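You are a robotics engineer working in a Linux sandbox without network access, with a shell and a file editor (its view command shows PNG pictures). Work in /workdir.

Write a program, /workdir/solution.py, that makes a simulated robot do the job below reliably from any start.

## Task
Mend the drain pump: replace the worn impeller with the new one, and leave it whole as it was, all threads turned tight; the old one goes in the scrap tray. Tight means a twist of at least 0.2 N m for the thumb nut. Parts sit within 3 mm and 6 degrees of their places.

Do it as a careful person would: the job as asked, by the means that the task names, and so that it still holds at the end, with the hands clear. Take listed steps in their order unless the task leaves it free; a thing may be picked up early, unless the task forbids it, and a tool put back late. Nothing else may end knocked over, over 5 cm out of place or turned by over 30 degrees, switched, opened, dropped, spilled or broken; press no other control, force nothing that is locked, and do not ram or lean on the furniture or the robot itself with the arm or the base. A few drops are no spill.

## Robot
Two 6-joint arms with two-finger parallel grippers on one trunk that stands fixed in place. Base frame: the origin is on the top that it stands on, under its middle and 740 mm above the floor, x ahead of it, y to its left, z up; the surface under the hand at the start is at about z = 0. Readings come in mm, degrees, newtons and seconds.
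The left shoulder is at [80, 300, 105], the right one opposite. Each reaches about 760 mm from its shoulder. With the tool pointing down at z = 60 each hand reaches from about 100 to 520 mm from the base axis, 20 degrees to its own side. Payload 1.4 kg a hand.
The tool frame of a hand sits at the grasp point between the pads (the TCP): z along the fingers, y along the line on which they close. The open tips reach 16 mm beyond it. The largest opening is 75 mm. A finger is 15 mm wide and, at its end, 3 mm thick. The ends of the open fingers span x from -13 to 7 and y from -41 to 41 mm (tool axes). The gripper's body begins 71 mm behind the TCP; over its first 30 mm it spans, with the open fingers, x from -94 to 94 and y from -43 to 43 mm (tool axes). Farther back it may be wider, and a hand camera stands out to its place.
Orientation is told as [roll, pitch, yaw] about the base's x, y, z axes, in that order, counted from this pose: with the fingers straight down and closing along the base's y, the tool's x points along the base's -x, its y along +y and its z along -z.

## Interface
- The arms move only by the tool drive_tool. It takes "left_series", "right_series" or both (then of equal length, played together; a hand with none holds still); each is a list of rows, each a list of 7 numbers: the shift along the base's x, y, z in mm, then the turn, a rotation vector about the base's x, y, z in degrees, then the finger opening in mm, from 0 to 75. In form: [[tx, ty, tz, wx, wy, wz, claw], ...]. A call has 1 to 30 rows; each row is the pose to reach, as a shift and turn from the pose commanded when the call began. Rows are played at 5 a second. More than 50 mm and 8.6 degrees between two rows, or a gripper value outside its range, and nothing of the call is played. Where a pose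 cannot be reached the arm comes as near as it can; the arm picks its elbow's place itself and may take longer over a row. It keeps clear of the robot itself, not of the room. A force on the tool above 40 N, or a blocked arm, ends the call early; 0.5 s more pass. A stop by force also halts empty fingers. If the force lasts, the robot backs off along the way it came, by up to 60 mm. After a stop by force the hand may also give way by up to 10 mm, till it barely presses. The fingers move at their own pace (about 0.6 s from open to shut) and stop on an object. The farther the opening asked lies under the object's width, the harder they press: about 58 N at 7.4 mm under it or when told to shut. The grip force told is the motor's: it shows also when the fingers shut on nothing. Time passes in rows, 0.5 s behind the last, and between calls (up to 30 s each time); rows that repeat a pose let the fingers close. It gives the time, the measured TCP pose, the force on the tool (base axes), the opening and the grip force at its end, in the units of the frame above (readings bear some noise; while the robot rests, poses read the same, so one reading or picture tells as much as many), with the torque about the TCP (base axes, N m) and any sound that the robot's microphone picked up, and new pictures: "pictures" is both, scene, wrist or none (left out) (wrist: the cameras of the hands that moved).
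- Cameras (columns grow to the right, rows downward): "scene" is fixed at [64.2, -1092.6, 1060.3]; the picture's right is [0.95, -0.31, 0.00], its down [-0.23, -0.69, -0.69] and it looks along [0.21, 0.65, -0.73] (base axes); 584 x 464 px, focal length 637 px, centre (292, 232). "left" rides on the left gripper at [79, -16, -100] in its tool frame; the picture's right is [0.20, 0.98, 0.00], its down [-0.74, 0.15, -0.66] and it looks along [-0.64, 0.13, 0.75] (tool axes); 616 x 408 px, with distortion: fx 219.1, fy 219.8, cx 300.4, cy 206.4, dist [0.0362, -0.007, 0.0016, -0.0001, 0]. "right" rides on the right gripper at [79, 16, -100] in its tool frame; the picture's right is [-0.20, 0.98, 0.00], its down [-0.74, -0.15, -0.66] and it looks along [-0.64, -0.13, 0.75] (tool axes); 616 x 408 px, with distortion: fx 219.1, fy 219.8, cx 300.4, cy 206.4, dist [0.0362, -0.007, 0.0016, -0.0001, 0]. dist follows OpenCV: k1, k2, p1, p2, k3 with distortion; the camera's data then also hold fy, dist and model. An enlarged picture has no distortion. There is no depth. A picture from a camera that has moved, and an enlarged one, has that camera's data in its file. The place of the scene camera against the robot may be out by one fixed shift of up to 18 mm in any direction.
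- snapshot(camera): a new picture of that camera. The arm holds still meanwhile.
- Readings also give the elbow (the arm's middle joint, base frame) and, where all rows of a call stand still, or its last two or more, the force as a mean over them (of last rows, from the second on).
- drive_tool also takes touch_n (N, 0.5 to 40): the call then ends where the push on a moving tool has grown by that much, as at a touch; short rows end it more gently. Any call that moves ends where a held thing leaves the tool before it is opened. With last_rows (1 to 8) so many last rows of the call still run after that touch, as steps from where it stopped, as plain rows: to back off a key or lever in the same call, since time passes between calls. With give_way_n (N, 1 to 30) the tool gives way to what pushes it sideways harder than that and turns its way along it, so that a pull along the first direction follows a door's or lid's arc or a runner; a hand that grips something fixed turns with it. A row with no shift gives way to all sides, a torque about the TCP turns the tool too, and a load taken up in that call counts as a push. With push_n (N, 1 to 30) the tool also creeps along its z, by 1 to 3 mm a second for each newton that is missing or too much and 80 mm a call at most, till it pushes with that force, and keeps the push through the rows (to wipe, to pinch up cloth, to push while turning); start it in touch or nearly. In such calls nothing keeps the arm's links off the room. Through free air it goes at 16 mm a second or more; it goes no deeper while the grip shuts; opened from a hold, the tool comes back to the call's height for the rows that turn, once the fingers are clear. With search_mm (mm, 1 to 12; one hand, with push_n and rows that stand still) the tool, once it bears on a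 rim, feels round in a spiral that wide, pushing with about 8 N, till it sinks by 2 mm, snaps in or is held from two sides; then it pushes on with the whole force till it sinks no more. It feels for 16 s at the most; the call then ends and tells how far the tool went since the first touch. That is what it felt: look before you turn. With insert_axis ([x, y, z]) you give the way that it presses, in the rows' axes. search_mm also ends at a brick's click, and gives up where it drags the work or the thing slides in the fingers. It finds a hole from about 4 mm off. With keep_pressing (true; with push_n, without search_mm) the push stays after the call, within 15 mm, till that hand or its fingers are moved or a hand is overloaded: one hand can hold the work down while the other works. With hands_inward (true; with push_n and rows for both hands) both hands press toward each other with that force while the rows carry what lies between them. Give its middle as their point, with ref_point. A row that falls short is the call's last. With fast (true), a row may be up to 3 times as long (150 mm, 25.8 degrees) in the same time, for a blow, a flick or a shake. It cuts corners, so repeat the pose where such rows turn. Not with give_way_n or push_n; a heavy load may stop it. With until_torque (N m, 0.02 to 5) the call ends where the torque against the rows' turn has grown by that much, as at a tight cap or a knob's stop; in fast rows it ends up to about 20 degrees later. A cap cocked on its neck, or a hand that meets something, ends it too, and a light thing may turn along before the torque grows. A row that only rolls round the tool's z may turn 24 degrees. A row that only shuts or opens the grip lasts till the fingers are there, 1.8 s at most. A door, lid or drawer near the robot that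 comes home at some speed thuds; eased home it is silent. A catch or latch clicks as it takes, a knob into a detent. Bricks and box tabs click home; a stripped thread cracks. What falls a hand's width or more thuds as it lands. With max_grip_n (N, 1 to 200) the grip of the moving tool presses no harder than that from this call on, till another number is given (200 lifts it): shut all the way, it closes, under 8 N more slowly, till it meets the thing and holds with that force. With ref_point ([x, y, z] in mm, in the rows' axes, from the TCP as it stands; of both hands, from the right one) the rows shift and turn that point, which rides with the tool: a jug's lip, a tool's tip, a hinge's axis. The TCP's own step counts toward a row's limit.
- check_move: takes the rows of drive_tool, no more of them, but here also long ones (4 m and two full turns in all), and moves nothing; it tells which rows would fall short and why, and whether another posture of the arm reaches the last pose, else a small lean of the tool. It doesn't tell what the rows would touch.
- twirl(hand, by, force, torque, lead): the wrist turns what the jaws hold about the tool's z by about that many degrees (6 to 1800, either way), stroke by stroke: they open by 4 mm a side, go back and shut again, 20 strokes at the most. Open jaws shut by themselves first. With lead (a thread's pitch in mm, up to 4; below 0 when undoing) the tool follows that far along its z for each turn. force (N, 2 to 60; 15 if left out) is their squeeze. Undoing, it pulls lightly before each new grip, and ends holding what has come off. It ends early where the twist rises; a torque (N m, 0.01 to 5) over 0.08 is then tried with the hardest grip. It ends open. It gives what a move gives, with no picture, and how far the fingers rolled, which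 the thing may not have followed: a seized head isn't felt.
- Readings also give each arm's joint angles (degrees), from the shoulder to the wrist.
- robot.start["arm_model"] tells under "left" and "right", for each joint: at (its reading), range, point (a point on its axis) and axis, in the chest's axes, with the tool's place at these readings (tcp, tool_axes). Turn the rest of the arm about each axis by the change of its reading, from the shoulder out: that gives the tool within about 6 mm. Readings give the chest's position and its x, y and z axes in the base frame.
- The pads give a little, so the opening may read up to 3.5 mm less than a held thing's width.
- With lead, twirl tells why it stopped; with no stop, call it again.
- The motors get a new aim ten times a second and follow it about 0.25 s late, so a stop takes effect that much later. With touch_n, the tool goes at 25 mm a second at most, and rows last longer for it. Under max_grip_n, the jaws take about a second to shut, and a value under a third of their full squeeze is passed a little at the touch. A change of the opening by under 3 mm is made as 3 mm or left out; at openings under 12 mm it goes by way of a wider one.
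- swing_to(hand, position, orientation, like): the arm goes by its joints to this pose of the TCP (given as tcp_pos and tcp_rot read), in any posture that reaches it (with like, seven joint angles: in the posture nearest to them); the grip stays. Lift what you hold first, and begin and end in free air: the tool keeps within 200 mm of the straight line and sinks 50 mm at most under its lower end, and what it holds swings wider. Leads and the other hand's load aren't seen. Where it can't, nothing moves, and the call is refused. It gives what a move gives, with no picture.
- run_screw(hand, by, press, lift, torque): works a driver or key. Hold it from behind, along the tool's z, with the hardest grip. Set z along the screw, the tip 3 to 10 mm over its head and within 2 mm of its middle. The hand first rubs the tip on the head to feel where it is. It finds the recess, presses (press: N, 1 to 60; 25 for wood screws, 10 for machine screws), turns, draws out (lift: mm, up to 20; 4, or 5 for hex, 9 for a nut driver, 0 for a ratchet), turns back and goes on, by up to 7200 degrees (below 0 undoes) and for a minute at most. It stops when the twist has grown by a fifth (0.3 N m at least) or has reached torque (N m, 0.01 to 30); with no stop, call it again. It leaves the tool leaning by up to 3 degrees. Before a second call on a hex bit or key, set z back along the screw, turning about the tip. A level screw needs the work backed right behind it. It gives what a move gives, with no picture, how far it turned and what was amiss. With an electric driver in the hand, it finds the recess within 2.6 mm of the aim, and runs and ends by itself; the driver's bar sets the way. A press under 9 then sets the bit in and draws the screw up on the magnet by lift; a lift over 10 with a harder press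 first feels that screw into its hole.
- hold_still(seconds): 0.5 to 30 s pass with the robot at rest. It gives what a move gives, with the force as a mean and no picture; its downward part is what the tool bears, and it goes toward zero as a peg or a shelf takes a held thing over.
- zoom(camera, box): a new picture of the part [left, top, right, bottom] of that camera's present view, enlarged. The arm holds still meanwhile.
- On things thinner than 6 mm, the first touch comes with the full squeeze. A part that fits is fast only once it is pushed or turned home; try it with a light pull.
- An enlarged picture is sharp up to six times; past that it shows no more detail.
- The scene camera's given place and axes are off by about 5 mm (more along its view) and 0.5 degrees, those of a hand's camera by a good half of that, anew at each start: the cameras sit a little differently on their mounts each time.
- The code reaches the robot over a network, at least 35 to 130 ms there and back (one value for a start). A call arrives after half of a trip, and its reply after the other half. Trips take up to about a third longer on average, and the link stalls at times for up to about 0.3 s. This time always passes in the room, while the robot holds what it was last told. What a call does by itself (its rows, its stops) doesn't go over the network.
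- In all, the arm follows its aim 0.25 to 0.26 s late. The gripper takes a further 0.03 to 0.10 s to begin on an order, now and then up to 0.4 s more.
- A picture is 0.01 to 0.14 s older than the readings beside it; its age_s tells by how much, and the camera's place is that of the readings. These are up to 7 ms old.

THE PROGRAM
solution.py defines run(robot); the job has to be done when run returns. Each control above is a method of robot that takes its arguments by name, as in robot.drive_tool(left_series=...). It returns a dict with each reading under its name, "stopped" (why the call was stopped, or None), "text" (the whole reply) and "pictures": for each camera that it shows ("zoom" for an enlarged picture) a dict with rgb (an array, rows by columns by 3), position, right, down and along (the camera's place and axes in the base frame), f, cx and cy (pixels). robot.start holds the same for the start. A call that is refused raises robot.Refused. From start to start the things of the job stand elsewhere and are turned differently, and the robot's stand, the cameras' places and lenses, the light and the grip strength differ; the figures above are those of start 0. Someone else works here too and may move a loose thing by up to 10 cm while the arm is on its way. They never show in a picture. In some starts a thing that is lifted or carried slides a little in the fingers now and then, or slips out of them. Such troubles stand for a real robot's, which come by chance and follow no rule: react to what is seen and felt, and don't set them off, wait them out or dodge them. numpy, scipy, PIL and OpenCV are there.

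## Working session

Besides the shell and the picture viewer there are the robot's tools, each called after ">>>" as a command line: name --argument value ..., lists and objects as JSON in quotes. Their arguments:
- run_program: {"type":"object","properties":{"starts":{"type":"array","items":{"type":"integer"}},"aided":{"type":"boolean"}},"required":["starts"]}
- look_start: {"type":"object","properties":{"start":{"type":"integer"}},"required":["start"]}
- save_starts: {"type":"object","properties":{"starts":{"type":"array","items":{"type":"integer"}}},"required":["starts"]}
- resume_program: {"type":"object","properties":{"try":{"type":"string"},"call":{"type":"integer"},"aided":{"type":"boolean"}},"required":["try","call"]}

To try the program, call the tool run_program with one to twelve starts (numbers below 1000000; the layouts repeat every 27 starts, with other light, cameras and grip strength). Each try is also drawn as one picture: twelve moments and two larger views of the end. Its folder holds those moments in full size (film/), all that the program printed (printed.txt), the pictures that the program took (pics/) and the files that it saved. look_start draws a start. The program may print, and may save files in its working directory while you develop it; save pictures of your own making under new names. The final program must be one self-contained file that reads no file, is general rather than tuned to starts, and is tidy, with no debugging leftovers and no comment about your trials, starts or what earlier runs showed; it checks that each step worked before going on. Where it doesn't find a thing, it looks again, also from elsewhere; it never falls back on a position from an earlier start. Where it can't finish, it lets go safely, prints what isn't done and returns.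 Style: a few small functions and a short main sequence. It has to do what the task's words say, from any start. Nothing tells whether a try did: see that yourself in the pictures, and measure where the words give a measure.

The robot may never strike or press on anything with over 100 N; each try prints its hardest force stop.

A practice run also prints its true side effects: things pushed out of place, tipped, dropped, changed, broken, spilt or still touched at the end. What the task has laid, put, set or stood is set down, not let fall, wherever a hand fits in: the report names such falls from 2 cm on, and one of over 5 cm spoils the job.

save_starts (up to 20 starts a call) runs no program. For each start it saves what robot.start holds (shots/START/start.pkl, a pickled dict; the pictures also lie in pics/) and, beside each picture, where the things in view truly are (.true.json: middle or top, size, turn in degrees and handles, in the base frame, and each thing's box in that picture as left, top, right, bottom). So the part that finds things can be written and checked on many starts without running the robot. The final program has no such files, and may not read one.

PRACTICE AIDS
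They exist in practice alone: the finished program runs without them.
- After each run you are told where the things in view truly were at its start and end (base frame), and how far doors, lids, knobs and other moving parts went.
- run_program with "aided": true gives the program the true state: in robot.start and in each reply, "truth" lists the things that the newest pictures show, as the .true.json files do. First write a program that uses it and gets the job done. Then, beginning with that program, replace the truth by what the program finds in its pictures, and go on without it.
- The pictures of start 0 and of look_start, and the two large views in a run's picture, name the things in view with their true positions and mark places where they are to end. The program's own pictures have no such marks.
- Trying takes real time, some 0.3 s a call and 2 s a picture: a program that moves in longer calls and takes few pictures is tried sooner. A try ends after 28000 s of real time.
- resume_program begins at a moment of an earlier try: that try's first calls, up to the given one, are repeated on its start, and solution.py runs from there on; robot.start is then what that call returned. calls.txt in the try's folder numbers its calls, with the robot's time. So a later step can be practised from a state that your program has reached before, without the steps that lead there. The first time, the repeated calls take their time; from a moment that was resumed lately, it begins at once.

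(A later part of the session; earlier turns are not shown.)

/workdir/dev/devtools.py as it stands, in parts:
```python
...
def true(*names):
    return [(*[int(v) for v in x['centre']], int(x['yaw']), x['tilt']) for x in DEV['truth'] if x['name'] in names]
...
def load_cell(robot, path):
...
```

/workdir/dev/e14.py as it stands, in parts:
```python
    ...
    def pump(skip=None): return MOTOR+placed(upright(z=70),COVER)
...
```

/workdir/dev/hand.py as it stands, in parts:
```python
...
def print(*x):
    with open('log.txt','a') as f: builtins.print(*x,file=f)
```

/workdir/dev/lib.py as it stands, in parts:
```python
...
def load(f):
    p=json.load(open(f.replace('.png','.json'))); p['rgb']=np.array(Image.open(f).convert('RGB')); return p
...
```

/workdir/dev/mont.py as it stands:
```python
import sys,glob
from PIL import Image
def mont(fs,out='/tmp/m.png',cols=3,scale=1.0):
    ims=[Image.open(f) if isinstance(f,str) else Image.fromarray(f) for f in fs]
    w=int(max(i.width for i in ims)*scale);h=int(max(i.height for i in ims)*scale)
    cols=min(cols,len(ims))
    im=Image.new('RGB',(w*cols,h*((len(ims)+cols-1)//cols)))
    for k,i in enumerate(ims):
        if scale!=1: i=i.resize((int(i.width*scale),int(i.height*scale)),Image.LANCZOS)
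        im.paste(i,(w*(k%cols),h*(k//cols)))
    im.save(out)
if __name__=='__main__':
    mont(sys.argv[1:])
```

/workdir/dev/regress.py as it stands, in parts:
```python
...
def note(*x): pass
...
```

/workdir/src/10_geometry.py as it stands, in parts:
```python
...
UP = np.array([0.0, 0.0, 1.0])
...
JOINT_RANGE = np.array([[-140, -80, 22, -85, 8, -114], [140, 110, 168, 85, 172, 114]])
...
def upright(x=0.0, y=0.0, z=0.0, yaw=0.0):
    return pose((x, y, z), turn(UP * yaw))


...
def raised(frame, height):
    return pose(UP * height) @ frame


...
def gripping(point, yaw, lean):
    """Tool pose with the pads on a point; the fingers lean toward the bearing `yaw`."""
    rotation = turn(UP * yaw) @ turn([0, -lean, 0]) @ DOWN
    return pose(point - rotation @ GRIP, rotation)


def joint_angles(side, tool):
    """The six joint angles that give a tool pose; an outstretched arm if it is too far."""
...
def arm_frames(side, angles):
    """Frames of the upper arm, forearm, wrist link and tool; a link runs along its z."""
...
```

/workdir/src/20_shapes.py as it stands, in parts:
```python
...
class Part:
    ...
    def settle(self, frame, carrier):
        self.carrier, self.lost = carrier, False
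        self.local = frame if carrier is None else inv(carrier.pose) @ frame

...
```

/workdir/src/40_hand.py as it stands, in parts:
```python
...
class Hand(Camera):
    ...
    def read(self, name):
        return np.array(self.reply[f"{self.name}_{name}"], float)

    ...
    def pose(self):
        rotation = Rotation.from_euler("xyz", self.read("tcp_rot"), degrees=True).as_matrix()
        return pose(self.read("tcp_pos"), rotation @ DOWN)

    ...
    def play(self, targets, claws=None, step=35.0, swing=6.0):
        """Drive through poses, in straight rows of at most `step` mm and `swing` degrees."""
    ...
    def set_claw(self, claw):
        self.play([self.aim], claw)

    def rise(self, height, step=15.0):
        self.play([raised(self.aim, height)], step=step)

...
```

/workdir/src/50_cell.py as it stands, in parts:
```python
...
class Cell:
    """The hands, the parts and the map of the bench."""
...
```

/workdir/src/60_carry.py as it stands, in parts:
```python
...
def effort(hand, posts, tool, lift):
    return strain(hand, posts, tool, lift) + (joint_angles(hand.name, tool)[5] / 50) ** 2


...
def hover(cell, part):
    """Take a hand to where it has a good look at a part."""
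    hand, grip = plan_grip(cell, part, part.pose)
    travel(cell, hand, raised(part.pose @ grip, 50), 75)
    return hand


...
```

View /tmp/m.png

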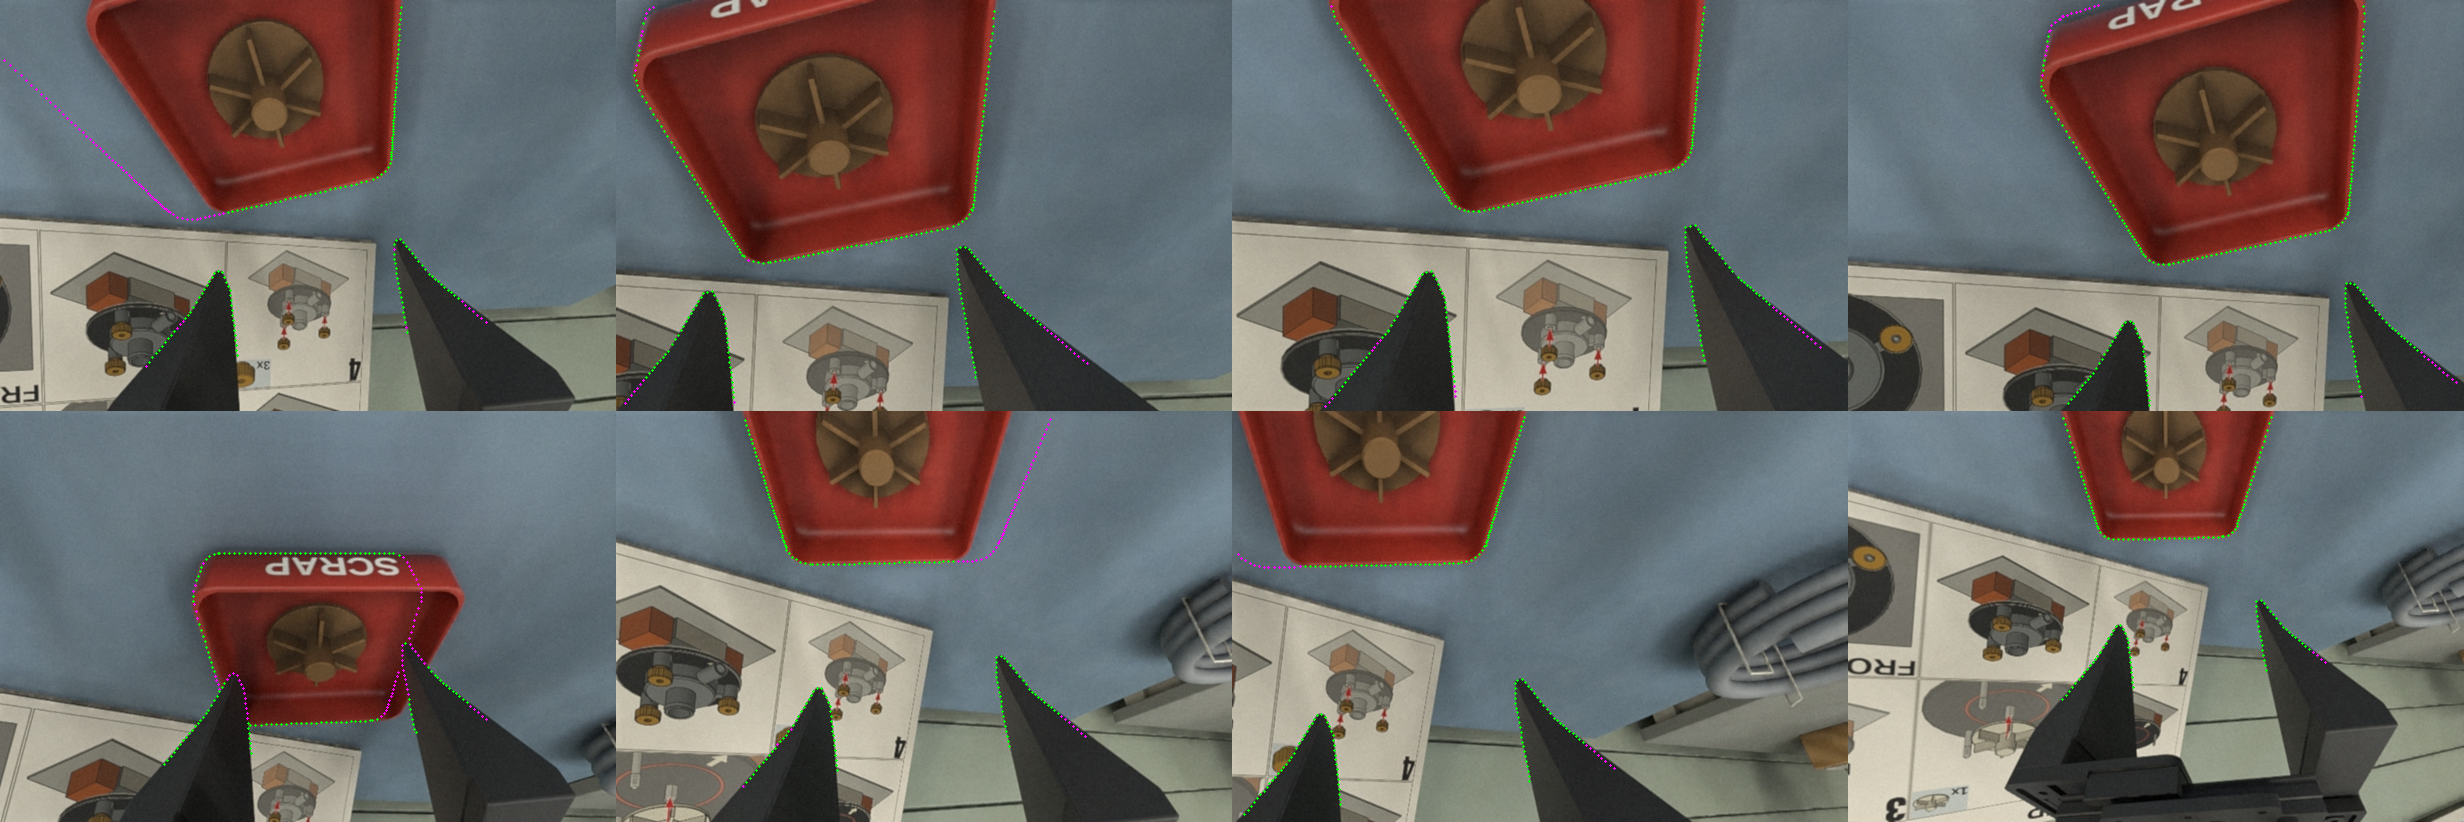

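```bash
cd /workdir; cat dev/build.sh; ls dev/e*.py | tail -3; cat dev/e36.py 2>/dev/null | head -30; awk '$1>=868 && $1<=886' runs/037_start93/calls.txt
```

```text
#!/bin/bash
# build.sh [experiment]: dev build; build.sh final: clean build
cd /workdir
if [ "$1" = final ]; then cat src/*.py | grep -v '# dev$' > solution.py
else cat src/*.py dev/devtools.py ${1:+dev/$1.py} > solution.py; fi
python3 -m py_compile solution.py
dev/e8.py
dev/e9.py
dev/ed.py
868 1286.4 s snapshot
869 1286.5 s zoom
870 1286.8 s zoom
871 1289.1 s drive_tool
872 1289.1 s snapshot
873 1289.3 s zoom
874 1289.5 s zoom
875 1292.5 s drive_tool
876 1292.6 s snapshot
877 1292.7 s zoom
878 1293.0 s zoom
879 1293.2 s zoom
880 1296.4 s drive_tool
881 1298.4 s drive_tool
882 1300.4 s drive_tool
883 1302.4 s drive_tool
884 1302.5 s snapshot
885 1302.6 s zoom
886 1302.8 s zoom
```

```bash
cd /workdir; awk '$1>=812 && $1<=824' runs/037_start93/calls.txt; cat > dev/e38.py <<'E'

def watch(cell, hand, tag, n=10, pause=0.0):
    out = []
    for i in range(n):
        r = hand.robot.snapshot(camera=hand.name)
        rgb = r['pictures'][hand.name]['rgb'].astype(int)
        red = (rgb[..., 0] > 1.9 * rgb[..., 1]) & (rgb[..., 0] > 60)
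        rows = np.nonzero(red)[0]
        out.append((r.get('clock'), int(np.percentile(rows, 98)) if len(rows) else -1, r.get(hand.name + '_joint angles', [0]*7)[4]))
        if pause: time.sleep(pause)
    note(tag, out)
def run(robot):
    cell = load_cell(robot, '/workdir/runs/037_start93/cell0818.pkl')
    hand = cell.busy
    note('joints', hand.read('joint angles'))
    watch(cell, hand, 'before', 6)
    hover(cell, cell.worn)
    note('joints', hand.read('joint angles'))
    watch(cell, hand, 'after', 20)
    r = robot.hold_still(seconds=5); note(r['text'])
    watch(cell, hand, 'after 5', 12)
    r = robot.hold_still(seconds=20)
    watch(cell, hand, 'after 25', 12)
    hand.set_claw(38)
    watch(cell, hand, 'claw 38', 12)
    hand.rise(60, step=10)
    watch(cell, hand, 'risen', 12)
    hand.play([hand.home])
    watch(cell, hand, 'home', 12)
    robot.hold_still(seconds=10)
    watch(cell, hand, 'home 10', 12)
E
dev/build.sh e38
```

```text
812 1224.2 s drive_tool
813 1225.2 s drive_tool
814 1226.1 s drive_tool
815 1227.1 s drive_tool
816 1228.5 s drive_tool
817 1228.5 s zoom
818 1230.4 s drive_tool
819 1236.5 s drive_tool
820 1236.5 s zoom
821 1238.2 s drive_tool
822 1239.0 s drive_tool
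823 1239.8 s swing_to
824 1239.9 s snapshot
```

>>> resume_program --try "037_start93" --call 818 --aided true

```text
start 93: the program crashed; ended at 1276 s after 80 calls; force stops 0; side effects: none; picture: runs/038_start93/film.png
truly, at the start (base frame, mm): drain pump motor middle [240.0, -88.0, 51.0], turned -55.0 degrees; new impeller middle [366.0, -333.0, 12.0], turned -79.0 degrees; pump cover middle [237.0, -90.0, 96.0], turned -55.0 degrees; thumb nut middle [286.0, -56.0, 99.0], turned -55.0 degrees; thumb nut middle [189.0, -64.0, 99.0], turned -55.0 degrees; thumb nut middle [245.0, -144.0, 99.0], turned -55.0 degrees; pump scrap top [475.0, -25.0, 4.0], turned -69.0 degrees; coiled drain hose middle [460.0, 410.0, 39.0], turned -90.0 degrees; scrap tray middle [475.0, -25.0, 14.0], turned -69.0 degrees; leaflet middle [692.0, -130.0, 133.0], turned -96.0 degrees; tool case middle [470.0, -630.0, 58.0], turned -2.0 degrees
truly, at the end (base frame, mm): drain pump motor middle [237.0, -87.0, 51.0], turned -58.0 degrees; pump cover middle [234.0, -88.0, 96.0], turned -58.0 degrees; thumb nut middle [284.0, -57.0, 99.0], turned -88.0 degrees; thumb nut middle [187.0, -61.0, 99.0], turned -23.0 degrees; thumb nut middle [239.0, -143.0, 99.0], turned -46.0 degrees; worn impeller middle [475.0, -28.0, 16.0], turned -39.0 degrees; pump scrap top [475.0, -25.0, 4.0], turned -69.0 degrees; coiled drain hose middle [460.0, 410.0, 39.0], turned -90.0 degrees; scrap tray middle [475.0, -25.0, 14.0], turned -69.0 degrees; tool case middle [470.0, -630.0, 58.0], turned -2.0 degrees
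Traceback (most recent call last):
  File "solution.py", line 1445, in run
    hand.play([hand.home])
    ~~~~~~~~~^^^^^^^^^^^^^
  File "solution.py", line 647, in play
    self.send(*zip(*rows[first:first + 30]))
    ~~~~~~~~~^^^^^^^^^^^^^^^^^^^^^^^^^^^^^^^
  File "solution.py", line 637, in send
    raise Trouble(f"the {self.name} arm stopped ({hitch})")
<run_path>.Trouble: the right arm stopped (stopped in row 10 (right hand): the arm was blocked; the commanded pose is now the measured one)
```

```bash
cd /workdir; cut -c1-700 runs/038_start93/log.txt
```

```text
joints [ 40.1  -2.6   0.  102.6  83.7  79.9 -77.4]
before [(None, 197, 0), (None, 197, 0), (None, 197, 0), (None, 197, 0), (None, 197, 0), (None, 197, 0)]
 plan worn impeller 1.77 right
 travel right level 150 [480.8 -37.7  70.2] [32.6 57.4 29.  81.3 86.1  8.9]
    . 1 1237.1 r 24 [473.6 -41.6  83.3] lag [-3.4 -2.6  4.8] F [5.9 4.2 2.3] T [-7  9  5] gap 75.0 0.1  
joints [32.5 58.1  0.  26.5 83.9 93.8  9.1]
after [(None, 134, 0), (None, 136, 0), (None, 137, 0), (None, 139, 0), (None, 141, 0), (None, 145, 0), (None, 148, 0), (None, 153, 0), (None, 155, 0), (None, 160, 0), (None, 164, 0), (None, 167, 0), (None, 171, 0), (None, 174, 0), (None, 178, 0), (None, 181, 0), (None, 185, 0), (None, 190, 0), (None, 191, 0), (None, 191, 0)]
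clock: 1244.4
left_tcp_pos: [309.1, 295.8, 369.6]
left_tcp_rot: [1.1, -70.3, -2.2]
left_force: [0.0, -0.3, 0.1]
left_mean force: [0.09, 0.15, 0.13]
left_ft_torque: [-0.02, -0.01, 0.0]
left_finger_gap: 37.8
left_gripper_force: 0.1
left_joint angles: [1.0, -37.6, 0.0, 96.5, 50.9, 89.9, -0.4]
left_elbow: [-81.0, 301.9, 313.9]
right_tcp_pos: [476.3, -40.3, 82.8]
right_tcp_rot: [-1.8, -12.6, 23.1]
right_force: [2.4, 1.5, 2.4]
right_mean force: [2.55, 1.76, 2.07]
right_ft_torque: [-0.1, 0.07, 0.0]
right_finger_gap: 75.0
right_gripper_force: 0.0
right_joint angles: [32.4, 58.0, 0.0, 26.9, 83.0, 93.8, 9.1]
right_elbow: [266.1, -169.2, 245.1]
chest position: [0.2, -0.0, 105.1]
chest axes: [[1.0, 0.0, 0.0], [0.0, 1.0, 0.0], [0.0, 0.0, 1.0]]
after 5 [(None, 192, 0), (None, 192, 0), (None, 192, 0), (None, 192, 0), (None, 192, 0), (None, 192, 0), (None, 192, 0), (None, 192, 0), (None, 192, 0), (None, 192, 0), (None, 192, 0), (None, 192, 0)]
after 25 [(None, 194, 0), (None, 194, 0), (None, 194, 0), (None, 194, 0), (None, 194, 0), (None, 194, 0), (None, 194, 0), (None, 194, 0), (None, 194, 0), (None, 194, 0), (None, 194, 0), (None, 194, 0)]
    . 2 1268.2 r 1 [476.  -40.9  81. ] lag [-1.  -1.9  2.5] F [1.3 0.9 2.8] T [-11   4  -2] gap 38.0 0.0  
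claw 38 [(None, 192, 0), (None, 192, 0), (None, 192, 0), (None, 192, 0), (None, 192, 0), (None, 192, 0), (None, 192, 0), (None, 192, 0), (None, 192, 0), (None, 192, 0), (None, 192, 0), (None, 192, 0)]
    . 3 1271.4 r 7 [476.  -39.7 143.7] lag [-0.2 -0.2  5.7] F [5.7 2.8 2.7] T [-4  5  9] gap 38.0 0.0  
risen [(None, 132, 0), (None, 133, 0), (None, 133, 0), (None, 133, 0), (None, 133, 0), (None, 133, 0), (None, 133, 0), (None, 133, 0), (None, 133, 0), (None, 133, 0), (None, 133, 0), (None, 133, 0)]
  !! 4 1275.5 r 10 [ 266.8 -294.9  192.6] lag [  1.1   1.8 -15.6] F [-2.4 -0.6 -5.3] T [ -2 -10   0] gap 38.0 0.0  stopped in row 10 (right hand): the arm was blocked; the commanded pose is now the measured one
```

```bash
cd /workdir; cat > dev/e38.py <<'E'

def watch(cell, hand, tag, n=10):
    out = []; pit = []
    for i in range(n):
        r = hand.robot.snapshot(camera=hand.name)
        p = r['pictures'][hand.name]
        rgb = p['rgb'].astype(int)
        red = (rgb[..., 0] > 1.9 * rgb[..., 1]) & (rgb[..., 0] > 60)
        rows = np.nonzero(red)[0]
        out.append(int(np.percentile(rows, 98)) if len(rows) else -1); pit.append(round(float(np.degrees(np.arcsin(p['along'][2]))), 1))
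        time.sleep(0.1)
    note(tag, hand.read('joint angles'), out, pit)
    hand.reply = hand.robot.hold_still(seconds=1)
    note('     then', hand.read('joint angles'), hand.reply['clock'])
def run(robot):
    cell = load_cell(robot, '/workdir/runs/037_start93/cell0818.pkl')
    hand = cell.busy
    def go(tag, angles, **k):
        try:
            now = joint_angles('right', hand.aim)
            hand.play([arm_frames('right', a)[-1] for a in np.linspace(now, angles, 6)[1:]], 75, **k)
        except Trouble as t: note(t)
        watch(cell, hand, tag)
    hand.rise(30)
    A = np.array([32.6, 20, 70, 75, 90, 0.]); 
    go('A', A)
    for name, B in (('e55', [32.6, 35, 55, 75, 90, 0]), ('e40', [32.6, 45, 40, 80, 90, 0]), ('e30', [32.6, 50, 30, 85, 90, 0]), ('e30w70', [32.6, 55, 30, 70, 90, 0]),('e23', [32.6, 55, 23, 75, 90, 0])):
        go(name, np.array(B, float))
        go('A', A)
    go('e23 slow', np.array([32.6, 55, 23, 75, 90, 0.]), step=8, swing=1.5)
    go('A slow', A, step=8, swing=1.5)
    go('pitch', A - (0, 0, 0, 30, 0, 0))
    go('A', A)
    go('pitch+', A + (0, 0, 0, 9, 0, 0))
    go('A', A)
E
dev/build.sh e38
```

```text
(no output)
```

>>> resume_program --try "037_start93" --call 818 --aided true

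```text
start 93: the program ran to its end; ended at 1330 s after 205 calls; force stops 0; side effects: none; picture: runs/039_start93/film.png
truly, at the start (base frame, mm): drain pump motor middle [240.0, -88.0, 51.0], turned -55.0 degrees; new impeller middle [366.0, -333.0, 12.0], turned -79.0 degrees; pump cover middle [237.0, -90.0, 96.0], turned -55.0 degrees; thumb nut middle [286.0, -56.0, 99.0], turned -55.0 degrees; thumb nut middle [189.0, -64.0, 99.0], turned -55.0 degrees; thumb nut middle [245.0, -144.0, 99.0], turned -55.0 degrees; pump scrap top [475.0, -25.0, 4.0], turned -69.0 degrees; coiled drain hose middle [460.0, 410.0, 39.0], turned -90.0 degrees; scrap tray middle [475.0, -25.0, 14.0], turned -69.0 degrees; leaflet middle [692.0, -130.0, 133.0], turned -96.0 degrees; tool case middle [470.0, -630.0, 58.0], turned -2.0 degrees
truly, at the end (base frame, mm): drain pump motor middle [237.0, -87.0, 51.0], turned -58.0 degrees; pump cover middle [234.0, -88.0, 96.0], turned -58.0 degrees; thumb nut middle [284.0, -57.0, 99.0], turned -88.0 degrees; thumb nut middle [187.0, -61.0, 99.0], turned -23.0 degrees; thumb nut middle [239.0, -143.0, 99.0], turned -46.0 degrees; worn impeller middle [475.0, -28.0, 16.0], turned -39.0 degrees; pump scrap top [475.0, -25.0, 4.0], turned -69.0 degrees; scrap tray middle [475.0, -25.0, 14.0], turned -69.0 degrees; leaflet middle [692.0, -130.0, 133.0], turned -96.0 degrees; coiled drain hose middle [460.0, 410.0, 39.0], turned -90.0 degrees
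```

```bash
cd /workdir; cut -c1-250 runs/039_start93/log.txt
```

```text
    . 1 1231.6 r 3 [ 247.2 -157.3  171. ] lag [0.4 1.7 0.3] F [-0.2 -1.  -2.1] T [ 9 -1 10] gap 38.4 0.0  
    . 2 1235.2 r 15 [374.6 -97.9 170.5] lag [-1.3  0.1  0.8] F [-5.3 -1.7 -3.4] T [1 4 9] gap 75.0 0.0  
A [32.5 20.   0.  69.8 75.4 89.6  0.2] [175, 174, 174, 174, 174, 174, 174, 174, 174, 174] [-34.5, -34.4, -34.4, -34.4, -34.4, -34.4, -34.4, -34.4, -34.4, -34.4]
     then [32.4 20.1  0.  69.6 75.4 89.7  0.1] 1238.6
    . 3 1240.2 r 5 [423.8 -66.4 140.3] lag [-3.6 -1.4  2.5] F [-6.5 -3.  -2.9] T [-3  6  1] gap 75.0 0.1  
e55 [32.6 35.1  0.  54.2 76.5 89.7  0.4] [170, 169, 168, 167, 167, 167, 167, 167, 167, 167] [-35.0, -34.8, -34.4, -34.3, -34.3, -34.3, -34.3, -34.3, -34.3, -34.3]
     then [32.5 35.1  0.  54.2 75.7 89.7  0.4] 1243.6
    . 4 1245.2 r 5 [381.  -96.4 169.1] lag [ 5.1  1.6 -0.6] F [5.2 3.6 3.4] T [ 3 -3  1] gap 75.0 0.1  
A [32.3 20.4  0.  69.6 74.2 89.7  0.1] [171, 170, 170, 171, 171, 171, 171, 171, 171, 171] [-33.5, -33.6, -33.6, -33.6, -33.6, -33.6, -33.6, -33.6, -33.6, -33.6]
     then [32.3 20.4  0.  69.6 74.2 89.7  0.2] 1248.7
    . 5 1250.2 r 5 [445.9 -52.5 133.7] lag [-6.  -3.2  4.3] F [-6.4 -4.2 -3. ] T [-2  4  6] gap 75.0 0.1  
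e40 [32.6 44.9  0.  39.1 82.2 89.8  0.5] [141, 140, 149, 153, 156, 156, 156, 156, 156, 156] [-34.9, -33.7, -33.8, -33.6, -33.8, -33.9, -33.9, -33.9, -33.9, -33.9]
     then [32.5 44.8  0.  38.4 81.3 89.8  0.5] 1253.7
    . 6 1255.2 r 5 [378.1 -97.5 165.3] lag [ 2.2  0.5 -4.4] F [3.8 2.  1.4] T [7 1 6] gap 75.0 0.0  
A [32.4 20.5  0.  70.3 74.4 89.9  0.2] [193, 192, 186, 181, 181, 181, 180, 180, 180, 180] [-34.9, -35.8, -35.7, -35.2, -35.2, -35.2, -35.2, -35.2, -35.2, -35.2]
     then [32.4 20.5  0.  71.  74.4 89.9  0.2] 1258.7
    . 7 1260.3 r 5 [454.  -47.6 132. ] lag [-4.3 -2.3 -0.9] F [-2.2 -1.3 -0.7] T [-3  6  6] gap 75.0 0.0  
e30 [32.6 51.1  0.  28.1 87.4 90.1  0.6] [118, 117, 119, 114, 112, 119, 125, 127, 138, 145] [-36.1, -36.8, -37.9, -37.0, -36.1, -36.0, -35.9, -35.7, -36.1, -36.0]
     then [32.5 52.5  0.  27.4 87.2 90.1  0.6] 1263.7
    . 8 1265.3 r 5 [380.  -97.4 171.7] lag [4.1 0.6 2. ] F [ 0.3 -0.2  0.4] T [ 4 -4 -2] gap 75.0 0.0  
A [32.3 19.4  0.  70.6 73.5 90.   0.2] [223, 226, 229, 227, 223, 217, 211, 204, 198, 192] [-32.4, -32.4, -32.9, -33.0, -33.5, -33.6, -33.6, -33.6, -33.6, -33.6]
     then [32.3 18.8  0.  71.3 73.8 90.   0.2] 1268.7
    . 9 1270.9 r 8 [512.5 -10.7  95.8] lag [ 0.3  0.1 -5.4] F [9.7 6.1 2.5] T [-3  8 -3] gap 75.0 0.0  
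e30w70 [32.5 56.7  0.  27.9 71.2 90.   0.9] [77, 79, 79, 68, 63, 73, 85, 95, 107, 116] [-25.7, -26.6, -27.3, -26.4, -25.4, -25.3, -25.2, -25.2, -25.2, -25.2]
     then [32.5 57.3  0.  27.9 70.9 90.   0.9] 1274.4
    . 10 1276.5 r 8 [380.1 -98.5 163.6] lag [ 4.2 -0.5 -6.1] F [3.9 3.3 1.1] T [ 7 -5  2] gap 75.0 0.1  
A [32.2 20.   0.  71.4 73.1 90.1  0.3] [237, 240, 234, 228, 222, 216, 209, 202, 196, 189] [-34.4, -35.9, -36.0, -36.0, -36.0, -36.0, -36.0, -36.0, -36.0, -36.0]
     then [32.2 20.   0.  72.  74.2 90.1  0.3] 1280.0
    . 11 1282.0 r 7 [502.7 -17.6 129.5] lag [-6.6 -5.  -2.5] F [-3.1 -1.1 -1.3] T [2 8 0] gap 75.0 0.1  
e23 [32.5 57.1  0.  18.8 79.4 90.2  0.9] [40, 31, 28, 24, 223, 223, 221, 212, 204, 199] [-24.8, -24.8, -25.7, -25.8, -25.1, -25.9, -26.3, -25.9, -25.7, -25.0]
     then [32.5 59.   0.  17.3 78.5 90.1  0.9] 1285.5
    . 12 1287.5 r 7 [ 377.3 -100.6  170.9] lag [ 1.4 -2.6  1.2] F [-3.8 -1.3 -3.3] T [ 0 -6  0] gap 75.0 0.1  
A [32.2 19.1  0.  71.  74.1 90.2  0.2] [235, 238, 241, 244, 247, 250, 253, 253, 250, 245] [-33.4, -33.3, -33.3, -33.2, -33.2, -33.2, -33.4, -33.8, -33.9, -34.4]
     then [32.2 18.8  0.  71.8 74.8 90.2  0.3] 1290.9
    . 13 1296.3 r 23 [503.5 -17.4 122. ] lag [ -5.8  -4.8 -10. ] F [-1.9 -1.1 -0.9] T [-1  5  2] gap 75.0 0.0  
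e23 slow [32.5 58.5  0.  17.8 79.8 90.3  0.9] [22, 124, 75, 25, 30, 48, 58, 70, 80, 91] [-25.8, -24.7, -23.9, -23.1, -21.7, -22.1, -22.0, -22.0, -22.1, -22.0]
     then [32.5 58.3  0.  16.5 78.3 90.3  0.9] 1299.7
    . 14 1304.9 r 23 [ 374.1 -102.7  161.6] lag [-1.8 -4.7 -8.1] F [-3.1 -2.5 -4. ] T [ 3 -6  8] gap 75.0 0.0  
A slow [32.3 20.4  0.  71.3 75.1 90.4  0.3] [216, 212, 205, 199, 193, 186, 183, 183, 183, 183] [-36.1, -36.4, -36.3, -36.3, -36.3, -36.2, -35.9, -35.9, -35.9, -35.9]
     then [32.2 20.3  0.  71.3 75.  90.3  0.3] 1308.3
    . 15 1310.7 r 9 [476.3 -35.  208.8] lag [ 0.  -1.2 -3.3] F [ 1.1  1.9 -0.4] T [0 7 5] gap 75.0 0.1  
pitch [32.3 20.2  0.  70.1 45.2 90.   0.9] [225, 225, 224, 224, 225, 225, 224, 225, 225, 225] [-5.2, -5.2, -5.2, -5.2, -5.2, -5.2, -5.2, -5.2, -5.2, -5.2]
     then [32.3 20.2  0.  70.2 45.1 90.   0.9] 1314.2
    . 16 1316.3 r 8 [ 376.7 -101.   168. ] lag [ 0.8 -3.  -1.7] F [-3.3 -1.7 -2.6] T [  0 -10  -1] gap 75.0 0.1  
A [32.3 20.3  0.  70.  75.3 90.4  0.2] [176, 176, 176, 176, 176, 176, 176, 176, 176, 176] [-34.8, -34.8, -34.8, -34.8, -34.8, -34.8, -34.8, -34.8, -34.8, -34.8]
     then [32.2 20.3  0.  70.  75.3 90.4  0.2] 1319.8
    . 17 1321.3 r 5 [ 344.5 -121.3  168. ] lag [ 0.9 -2.7 -1.6] F [-0.3 -0.8 -1.2] T [ 5 -5  9] gap 75.0 0.0  
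pitch+ [32.3 20.2  0.  70.1 84.1 90.5  0.3] [211, 211, 211, 211, 211, 211, 211, 211, 211, 211] [-43.5, -43.5, -43.5, -43.5, -43.5, -43.5, -43.5, -43.5, -43.5, -43.5]
     then [32.3 20.2  0.  70.1 84.2 90.5  0.3] 1324.8
    . 18 1326.4 r 5 [ 376.2 -100.8  167.7] lag [ 0.3 -2.8 -2. ] F [2.4 2.1 0.3] T [-4  6  2] gap 75.0 0.1  
A [32.3 20.2  0.  70.1 75.3 90.2  0.5] [176, 176, 176, 176, 176, 176, 176, 176, 176, 176] [-34.8, -34.8, -34.8, -34.8, -34.8, -34.8, -34.8, -34.8, -34.8, -34.8]
     then [32.3 20.2  0.  70.1 75.3 90.2  0.5] 1329.8
```

```bash
cd /workdir; cat > /tmp/t.py <<'E'
import glob,re,os
for run in sorted(glob.glob('/workdir/runs/03[237]_*')):
    step='';low=[];tr=[];last=None
    for l in open(run+'/log.txt'):
        if l.startswith('STEP'): step=' '.join(l.split()[1:3])
        if l.startswith(' travel'):
            a=[float(v) for v in re.findall(r'\[([^\]]*)\]',l)[1].split()]; last=(l.split()[3],a[2])
            if a[2]<52: low.append((step,int(a[2])))
        if l.startswith('TROUBLE') and ('tray' in l or 'pump' in l): tr.append((l.split()[2],last))
    print(os.path.basename(run),low[:7],'|',tr[:4])
E
python3 /tmp/t.py | cut -c1-290; cat tab.py | head -20
```

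```text
032_start0 [] | [('pump', ('160', 113.5))]
032_start10 [('park cover', 49), ('mount cover', 50)] | [('pump', ('160', 90.0))]
032_start13 [('mount thumb', 41)] | []
032_start16 [('scrap worn', 25), ('scrap worn', 14), ('scrap worn', 14)] | [('scrap', ('160', 25.5))]
032_start17 [] | [('scrap', ('150', 79.3)), ('scrap', ('90', 76.1)), ('scrap', ('90', 97.6)), ('scrap', ('90', 97.6))]
032_start21 [('mount cover', 27)] | []
032_start23 [('scrap worn', 21)] | [('scrap', ('160', 21.3)), ('scrap', ('90', 97.6)), ('scrap', ('90', 97.6)), ('scrap', ('90', 97.6))]
032_start24 [('scrap worn', 14), ('mount thumb', 38), ('scrap worn', 14)] | []
032_start26 [('park cover', 50), ('park cover', 14), ('park cover', 14), ('scrap worn', 51), ('mount cover', 31)] | [('pump', ('160', 97.8))]
032_start6 [('park thumb', 41), ('mount thumb', 47), ('mount thumb', 41)] | [('pump', ('160', 61.5))]
032_start8 [] | [('scrap', ('150', 97.3)), ('pump', ('160', 106.2))]
032_start9 [('mount new', 35)] | [('scrap', ('160', 93.2)), ('pump', ('160', 84.1)), ('pump', ('160', 79.3)), ('pump', ('170', 80.8))]
033_start55 [] | []
033_start56 [] | [('pump', ('170', 84.7)), ('pump', ('180', 90.1))]
033_start57 [] | []
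033_start61 [] | [('pump', ('90', 64.3)), ('pump', ('90', 83.3))]
033_start65 [] | []
033_start66 [] | []
033_start68 [] | []
033_start69 [] | []
033_start72 [] | []
033_start74 [] | []
033_start76 [] | []
033_start85 [] | []
037_start100 [('scrap worn', 50), ('scrap worn', 27), ('scrap worn', 39)] | []
037_start103 [] | []
037_start104 [('scrap worn', 31)] | []
037_start107 [('scrap worn', 48)] | []
037_start110 [('scrap worn', 51)] | [('pump', ('210', 83.4)), ('pump', ('180', 89.5)), ('pump', ('170', 87.8)), ('pump', ('180', 104.5))]
037_start79 [] | [('scrap', ('170', 86.8))]
037_start86 [('mount thumb', 50)] | []
037_start88 [] | [('pump', ('90', 83.6))]
037_start90 [] | []
037_start93 [('scrap worn', 43), ('scrap worn', 29), ('scrap worn', 46), ('scrap worn', 24)] | [('scrap', ('150', 29.0)), ('scrap', ('90', 46.3))]
037_start95 [] | [('scrap', ('150', 104.6))]
037_start98 [] | []
import json,pickle,numpy as np
for s in range(40):
    T={}
    for c in('scene','left','right'):
        for x in json.load(open(f'shots/{s}/pics/000_{c}.true.json'))['things']:
            T[x['name']]=x
    st=pickle.load(open(f'shots/{s}/start.pkl','rb'))
    def f(n):
        x=T.get(n)
        return '%4d %4d %4d'%(x['centre'][0],x['centre'][1],x['yaw']) if x else '      -       '
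    print('%2d'%s,'pump',f('drain pump motor'),'|imp',f('new impeller'),'|tray',f('scrap tray'),'|leaf',f('leaflet'),'|hose',f('coiled drain hose'),'|case',f('tool case'),'|L',np.round(st['left_tcp_pos']),'R',np.round(st['right_tcp_pos']), set(T)-{'drain pump motor','new impeller','scrap tray','leaflet','coiled drain hose','tool case','thumb nut','pump cover','pump scrap'} or '')
```

```bash
cd /workdir; cat > /tmp/t.py <<'E'
exec(open('/workdir/dev/lib.py').read())
import pickle
def note(*x): pass
class Fake: pass
fake=Fake(); fake.start=pickle.load(open('shots/0/start.pkl','rb'))
def plan_grip2(cell, part, target, leans):
    options = []
    for hand, lean in itertools.product(cell.hands, leans):
        posts, grips = cell.posts(hand), [gripping(UP * part.grip, yaw, lean) for yaw in range(0, 360, 15)]
        taking, giving = ([effort(hand, posts, frame @ grip, part.entry + 15) for grip in grips] for frame in (part.pose, target))
        stride = part.period // 15
        options += [(taking[i] + min(giving[i % stride::stride]) + (lean / 15) ** 2 + 3 * (hand is not cell.busy), hand.name[0], lean) for i, grip in enumerate(grips)]
    c=min(options); return '%5d %s %d'%c
for s in list(range(27))+[93,104]:
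    T={}
    if s>39: continue
    for c in('scene','left','right'):
        for x in json.load(open(f'shots/{s}/pics/000_{c}.true.json'))['things']: T[x['name']]=x
    cell=Cell(fake); P=lambda n: upright(*T[n]['centre'][:2],0,T[n]['yaw'])
    if 'scrap tray' not in T or 'new impeller' not in T: print(s,'missing',[k for k in ('scrap tray','new impeller') if k not in T]); continue
    cell.pump.settle(P('drain pump motor'),None); cell.tray.settle(P('scrap tray'),None); cell.new.settle(P('new impeller'),None)
    for p in (cell.cover,*cell.nuts): p.lost=True
    d=lambda p:[int(norm((p.middle-h.shoulder)[:2])) for h in cell.hands]
    out=[]
    for e,leans in ((22,(10,18,26,34)),(48,(10,18,26,34)),(48,(10,18,26,34,42))):
        JOINT_RANGE[0,2]=e
        out.append(plan_grip2(cell,cell.worn,raised(cell.tray.pose,4),leans)+' /'+plan_grip2(cell,cell.new,cell.pump.pose@cell.new.seat,leans))
    print('%2d'%s,'pump',d(cell.pump),'tray',d(cell.tray),'new',d(cell.new),' | '.join(out))
E
python3 /tmp/t.py | cut -c1-290
```

```text
 0 pump [598, 195] tray [622, 376] new [778, 247]     6 r 10 /    5 r 10 |     6 r 10 /    5 r 10 |     6 r 10 /    5 r 10
1 missing ['scrap tray']
 2 pump [443, 241] tray [525, 434] new [779, 422]     4 l 18 /    4 r 10 |     5 r 10 /    4 r 10 |     5 r 10 /    4 r 10
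 3 pump [646, 329] tray [441, 343] new [808, 366]     4 r 10 /    4 r 10 |     4 r 10 /    4 r 10 |     4 r 10 /    4 r 10
 4 pump [397, 280] tray [607, 355] new [598, 156]     4 r 10 /    6 r 10 |     4 r 10 /    6 r 10 |     4 r 10 /    6 r 10
 5 pump [730, 396] tray [520, 390] new [608, 186]     4 r 10 /    5 r 10 |     4 r 10 /    5 r 10 |     4 r 10 /    5 r 10
6 missing ['scrap tray']
 7 pump [740, 326] tray [476, 288] new [922, 416]     4 r 10 /    4 r 10 |     4 r 10 /    4 r 10 |     4 r 10 /    4 r 10
 8 pump [733, 249] tray [508, 335] new [808, 410]     4 r 10 /    6 r 10 |     4 r 10 /    6 r 10 |     4 r 10 /    6 r 10
 9 pump [393, 279] tray [337, 585] new [480, 476]     1 l 10 /    1 l 10 |     1 l 10 /    4 l 18 |     1 l 10 /    4 l 18
10 pump [292, 497] tray [421, 268] new [412, 631]     1 l 10 /    2 l 10 |     1 l 10 /    2 l 10 |     1 l 10 /    2 l 10
11 pump [672, 329] tray [472, 387] new [855, 397]     4 r 10 /    5 r 10 |     4 r 10 /    5 r 10 |     4 r 10 /    5 r 10
12 pump [427, 278] tray [527, 497] new [703, 307]     4 l 18 /    4 r 10 |     7 r 18 /    4 r 10 |     7 r 18 /    4 r 10
13 pump [311, 352] tray [404, 560] new [497, 156]     1 l 10 /    4 l 18 |     1 l 10 /    4 l 18 |     1 l 10 /    4 l 18
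14 pump [690, 308] tray [480, 310] new [947, 453]     4 r 10 /    4 r 10 |     4 r 10 /    4 r 10 |     4 r 10 /    4 r 10
15 pump [429, 249] tray [611, 337] new [786, 246]     4 r 10 /    4 r 10 |     4 r 10 /    4 r 10 |     4 r 10 /    4 r 10
16 pump [400, 295] tray [278, 522] new [430, 591]     2 l 10 /    1 l 10 |     2 l 10 /    1 l 10 |     2 l 10 /    1 l 10
17 pump [640, 269] tray [491, 414] new [784, 288]     5 r 10 /    5 r 10 |     5 r 10 /    5 r 10 |     5 r 10 /    5 r 10
18 pump [488, 229] tray [662, 385] new [791, 327]     5 r 10 /    5 r 10 |     5 r 10 /    5 r 10 |     5 r 10 /    5 r 10
19 pump [527, 324] tray [572, 607] new [326, 448]    16 l 34 /    4 r 10 |    16 l 34 /    4 r 10 |    16 l 34 /    4 r 10
20 pump [682, 258] tray [483, 348] new [841, 336]     5 r 10 /    5 r 10 |     5 r 10 /    5 r 10 |     5 r 10 /    5 r 10
21 pump [335, 526] tray [222, 413] new [428, 395]     1 l 10 /    3 l 10 |     1 l 10 /    3 l 10 |     1 l 10 /    3 l 10
22 pump [691, 328] tray [552, 393] new [871, 336]     4 r 10 /    4 r 10 |     4 r 10 /    4 r 10 |     4 r 10 /    4 r 10
23 pump [528, 369] tray [311, 519] new [369, 335]     7 r 18 /    4 r 10 |    11 r 26 /    4 r 10 |    11 r 26 /    4 r 10
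24 pump [343, 400] tray [625, 547] new [531, 333]    11 r 26 /    4 r 10 |    19 r 34 /    4 r 10 |    19 r 34 /    4 r 10
25 pump [675, 326] tray [483, 373] new [722, 169]     4 r 10 /    5 r 10 |     4 r 10 /    5 r 10 |     4 r 10 /    5 r 10
26 pump [423, 296] tray [318, 583] new [631, 335]     1 l 10 /    4 r 10 |     1 l 10 /    4 r 10 |     1 l 10 /    4 r 10
```

```bash
cd /workdir; awk '/STEP mount thumb nut call 361/{p=1} p{print} /STEP mount thumb nut call 4/{if(p) exit}' runs/037_start110/log.txt | grep -v "candidate" | cut -c1-175 | head -64
```

```text
STEP mount thumb nut call 361 921
 plan thumb nut 12.32 left
 travel right level 160 [ 270.  -296.7  200. ] [  0.9 -15.1  97.6  82.6  90.   -0. ]
    . 362 568.3 r 12 [ 266.  -296.3  209.3] lag [0.3 0.5 1.1] F [ 0.2  1.2 -1.7] T [-5 -2  3] gap 48.6 0.1  
    . 363 570.3 r 7 [ 309.6 -292.4  370.9] lag [-1.2  3.7 -0.3] F [-0.8 -2.8 -0.8] T [ 4 10  6] gap 48.6 0.1 True 
    . 364 572.3 l 7 [265.8 296.1 207.2] lag [ 0.1 -0.3 -1. ] F [-0.7  1.6  1.8] T [-2 -4 -7] gap 75.0 0.1 True 
 travel left level 210 [140.7  59.5  67.6] [-68.4  -4.  118.6  62.5  72.5  78. ]
    . 365 579.0 l 30 [145.   62.8 103.9] lag [ 0.3  0.9 28.4] F [0.9 1.6 0.2] T [ 1  3 -4] gap 41.0 0.1  
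    . 366 579.7 l 1 [144.5  63.2  75.4] lag [-0.2  1.3 -0.1] F [-1.   2.  -0.9] T [0 3 0] gap 41.0 0.0  
   see 122 thumb nut 0.05 [151.   41.1  40.9] [-179.7   -0.6   78. ] (153, 41, 9, 8, 0)
TROUBLE the thumb nut is not where it should be
    . 368 580.9 l 1 [144.7  61.9  75.2] lag [ 0.  -0.  -0.3] F [0.5 0.1 1. ] T [-1  4  0] gap 53.1 0.1  
    . 369 581.7 l 1 [143.3  62.4 118. ] lag [-1.4  0.5 -2.5] F [-0.7  2.6 -2.6] T [-8 -1 -2] gap 53.1 0.1 True 
    . 370 582.4 l 0 [143.6  62.5 118.4] lag [-1.1  0.6 -2.1] F [ 0.8  0.1 -0.8] T [-1 -3  3] gap 53.1 0.1 sync 
   spot 123 thumb nut 0.66 [113.4 -45.2  13.9] [-1.1 -0.5 -0.1] (116, -14, 9, -28, 0)
STEP mount thumb nut call 372 938
 plan thumb nut 119.8 left
 travel left level 210 [113.3 -44.9  71.9] [-79.4  -4.8 124.1  25.9  84.3   9.1]
    . 373 587.9 l 18 [112.8 -37.9  82.4] lag [-0.5  0.2  4.3] F [-0.5  0.5  2.5] T [ 7  4 -5] gap 41.0 0.1  
   see 124 thumb nut 0.72 [111.  -42.5  17.5] [-2.1 -1.1 -0.2] (116, -14, 9, -28, 0)
  miss [ -2.1   2.7 -30.7] 1.04 [0. 0. 0. 0. 0. 0.]
    . 375 590.3 l 7 [110.3 -34.4  52. ] lag [-0.3  0.7  0.4] F [-0.4 -0.8  1.9] T [3 9 2] gap 41.0 0.2  
   see 125 thumb nut 0.91 [109.9 -40.   17.8] [-2.8 -1.6  0.1] (116, -14, 9, -28, 0)
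  miss [-0.9  1.9 -0.1] 0.9 [ 0.2  1.3 -0.5 -1.  -0.1  0.4]
    . 377 592.4 l 7 [109.3 -33.   50.6] lag [-0.  -0.6 -1.3] F [-0.1 -0.9  1.7] T [4 3 0] gap 41.0 0.1  
   see 126 thumb nut 0.88 [109.8 -40.   18.3] [-2.4 -1.8  0.3] (116, -14, 9, -28, 0)
  miss [-0.1  0.5  1.7] 0.63 [-0.1 -0.4 -1.1  1.4  1.1 -0.2]
    . 379 593.5 l 2 [111.1 -33.6  39.2] lag [ 1.8 -1.2  0.7] F [ 0.  -0.2  2. ] T [ 9  1 -3] gap 41.0 0.0  
   see 127 thumb nut 0.79 [108.8 -39.6  17.8] [-2.7 -1.6  0.4] (116, -14, 9, -28, 0)
    . 381 594.6 l 1 [111.1 -33.6  39.1] lag [ 1.8 -1.2  0.6] F [-1.5  0.8  1.7] T [-2  1  6] gap 25.1 33.4  
    . 382 595.8 l 3 [111.3 -29.7  42.7] lag [ 2.   2.7 -3.9] F [-1.8 -2.3 -2.6] T [-6  2  6] gap 25.1 33.8  
  lift 3.6
 travel left level 210 [234.2 -52.6 154. ] [-57.9  12.9  83.4  63.   66.6  50. ]
    . 383 599.0 l 12 [235.7 -47.7 156.6] lag [-0.6 -1.  -4.1] F [ 4.4 -5.4  1.7] T [ 7 -1  2] gap 25.1 33.7  
   see 128 pump 0.24 [ 235.6 -118.1   16.9] [  1.2  -1.8 -22.9] (214, -116, 51, -21, 0)
TROUBLE the pump is not where it should be
    . 385 601.2 l 1 [236.9 -44.3 208.8] lag [0.6 2.4 3.1] F [-2.7  5.  -3.4] T [-7 -6  1] gap 25.1 33.9  
    . 386 601.9 l 0 [236.3 -45.  209. ] lag [-0.   1.7  3.3] F [-1.3  1.4 -1. ] T [ 2  0 -1] gap 25.1 34.3 sync 
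   spot 129 pump 0.77 [ 225.3 -149.3   16.7] [ -2.2  -5.2 -22.3] (214, -116, 51, -21, 0)
STEP mount thumb nut call 388 972
 travel left level 180 [238.7 -90.1 160.2] [-59.2  14.9  81.7  56.1  64.6  48.9]
    . 389 610.2 l 7 [241.2 -83.1 159.7] lag [ 0.4  0.4 -6.6] F [ 3.  -3.3  0.3] T [ 9 -3  0] gap 25.1 34.2  
   see 130 pump 0.78 [ 221.  -148.2   16. ] [ -2.4  -5.5 -22.4] (214, -116, 51, -21, 0)
   see 130 thumb nut 0.17 [238.2 -87.9 138.7] [ -1.5  -4.3 -22. ] (243, -67, 133, -50, 2)
   see 130 thumb nut 0.8 [241.8 -91.4 138.2] [ -2.9  -4.2 -22. ] (243, -67, 133, -50, 2)
   see 131 thumb nut 0.83 [241.9 -91.  138.2] [ -3.4  -4.1 -22. ] (242, -67, 133, -50, 2)
  miss [ -7.4   2.2 -19.1] 1.74 [0. 0. 0. 0. 0. 0.]
    . 392 613.8 l 7 [234.1 -79.4 138. ] lag [ 0.5  1.6 -2.7] F [-0.9 -1.8  0.9] T [ 4 -4  6] gap 25.1 33.8  
   see 132 pump 0.7 [ 220.3 -146.3   17.3] [ -2.7  -5.1 -22.3] (214, -116, 51, -21, 0)
   see 132 thumb nut 0.73 [235.5 -86.9 116.9] [ -2.   -5.6 -22.5] (234, -64, 112, -50, 1)
   see 133 thumb nut 0.83 [235.4 -86.8 116.7] [ -2.2  -5.4 -22.5] (234, -64, 111, -50, 1)
  miss [-0.3  0.4  3.5] 0.62 [ 0.4 -0.1 -2.9  0.3 -3.6 -1.6]
    . 395 616.9 l 7 [230.9 -79.4 141.4] lag [-2.9 -0.4 -0.1] F [ 0.3 -1.9  0.5] T [3 4 0] gap 25.1 34.1  
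   see 134 pump 0.73 [ 220.9 -146.2   17.4] [ -2.6  -5.1 -22.2] (214, -116, 51, -21, 0)
   see 134 thumb nut 0.77 [232.  -87.3 120.3] [ -3.1  -4.7 -22.4] (231, -64, 115, -50, 1)
   see 135 thumb nut 0.85 [231.9 -87.1 120.1] [ -3.3  -4.6 -22.4] (231, -64, 115, -50, 1)
  miss [3.1 0.4 0.2] 0.99 [ 1.7  1.2 -5.1  1.5 -0.5  0.7]
    . 398 620.1 l 7 [235.5 -78.  142.5] lag [1.6 1.1 0.8] F [-0.7  0.9  0.4] T [3 3 3] gap 25.1 34.1  
   see 136 pump 0.71 [ 220.7 -146.5   16.7] [ -2.7  -5.2 -22.2] (214, -116, 51, -21, 0)
   see 136 thumb nut 0.75 [236.5 -85.6 121.1] [ -2.6  -5.1 -22.2] (236, -63, 116, -50, 1)
   see 137 thumb nut 0.85 [236.7 -85.5 120.9] [ -2.5  -5.  -22.2] (236, -62, 116, -50, 1)
  miss [-1.6 -1.1 -1.4] 0.26 [-0.   1.6 -4.2 -0.1 -0.7 -1.1]
    . 401 623.2 l 7 [233.9 -80.9 142.2] lag [-0.  -1.8  1.1] F [-1.5  2.1 -0.6] T [-7  6 -1] gap 25.1 34.0  
   see 138 pump 0.72 [ 220.8 -146.3   17.1] [ -2.6  -5.1 -22.2] (214, -116, 51, -21, 0)
```

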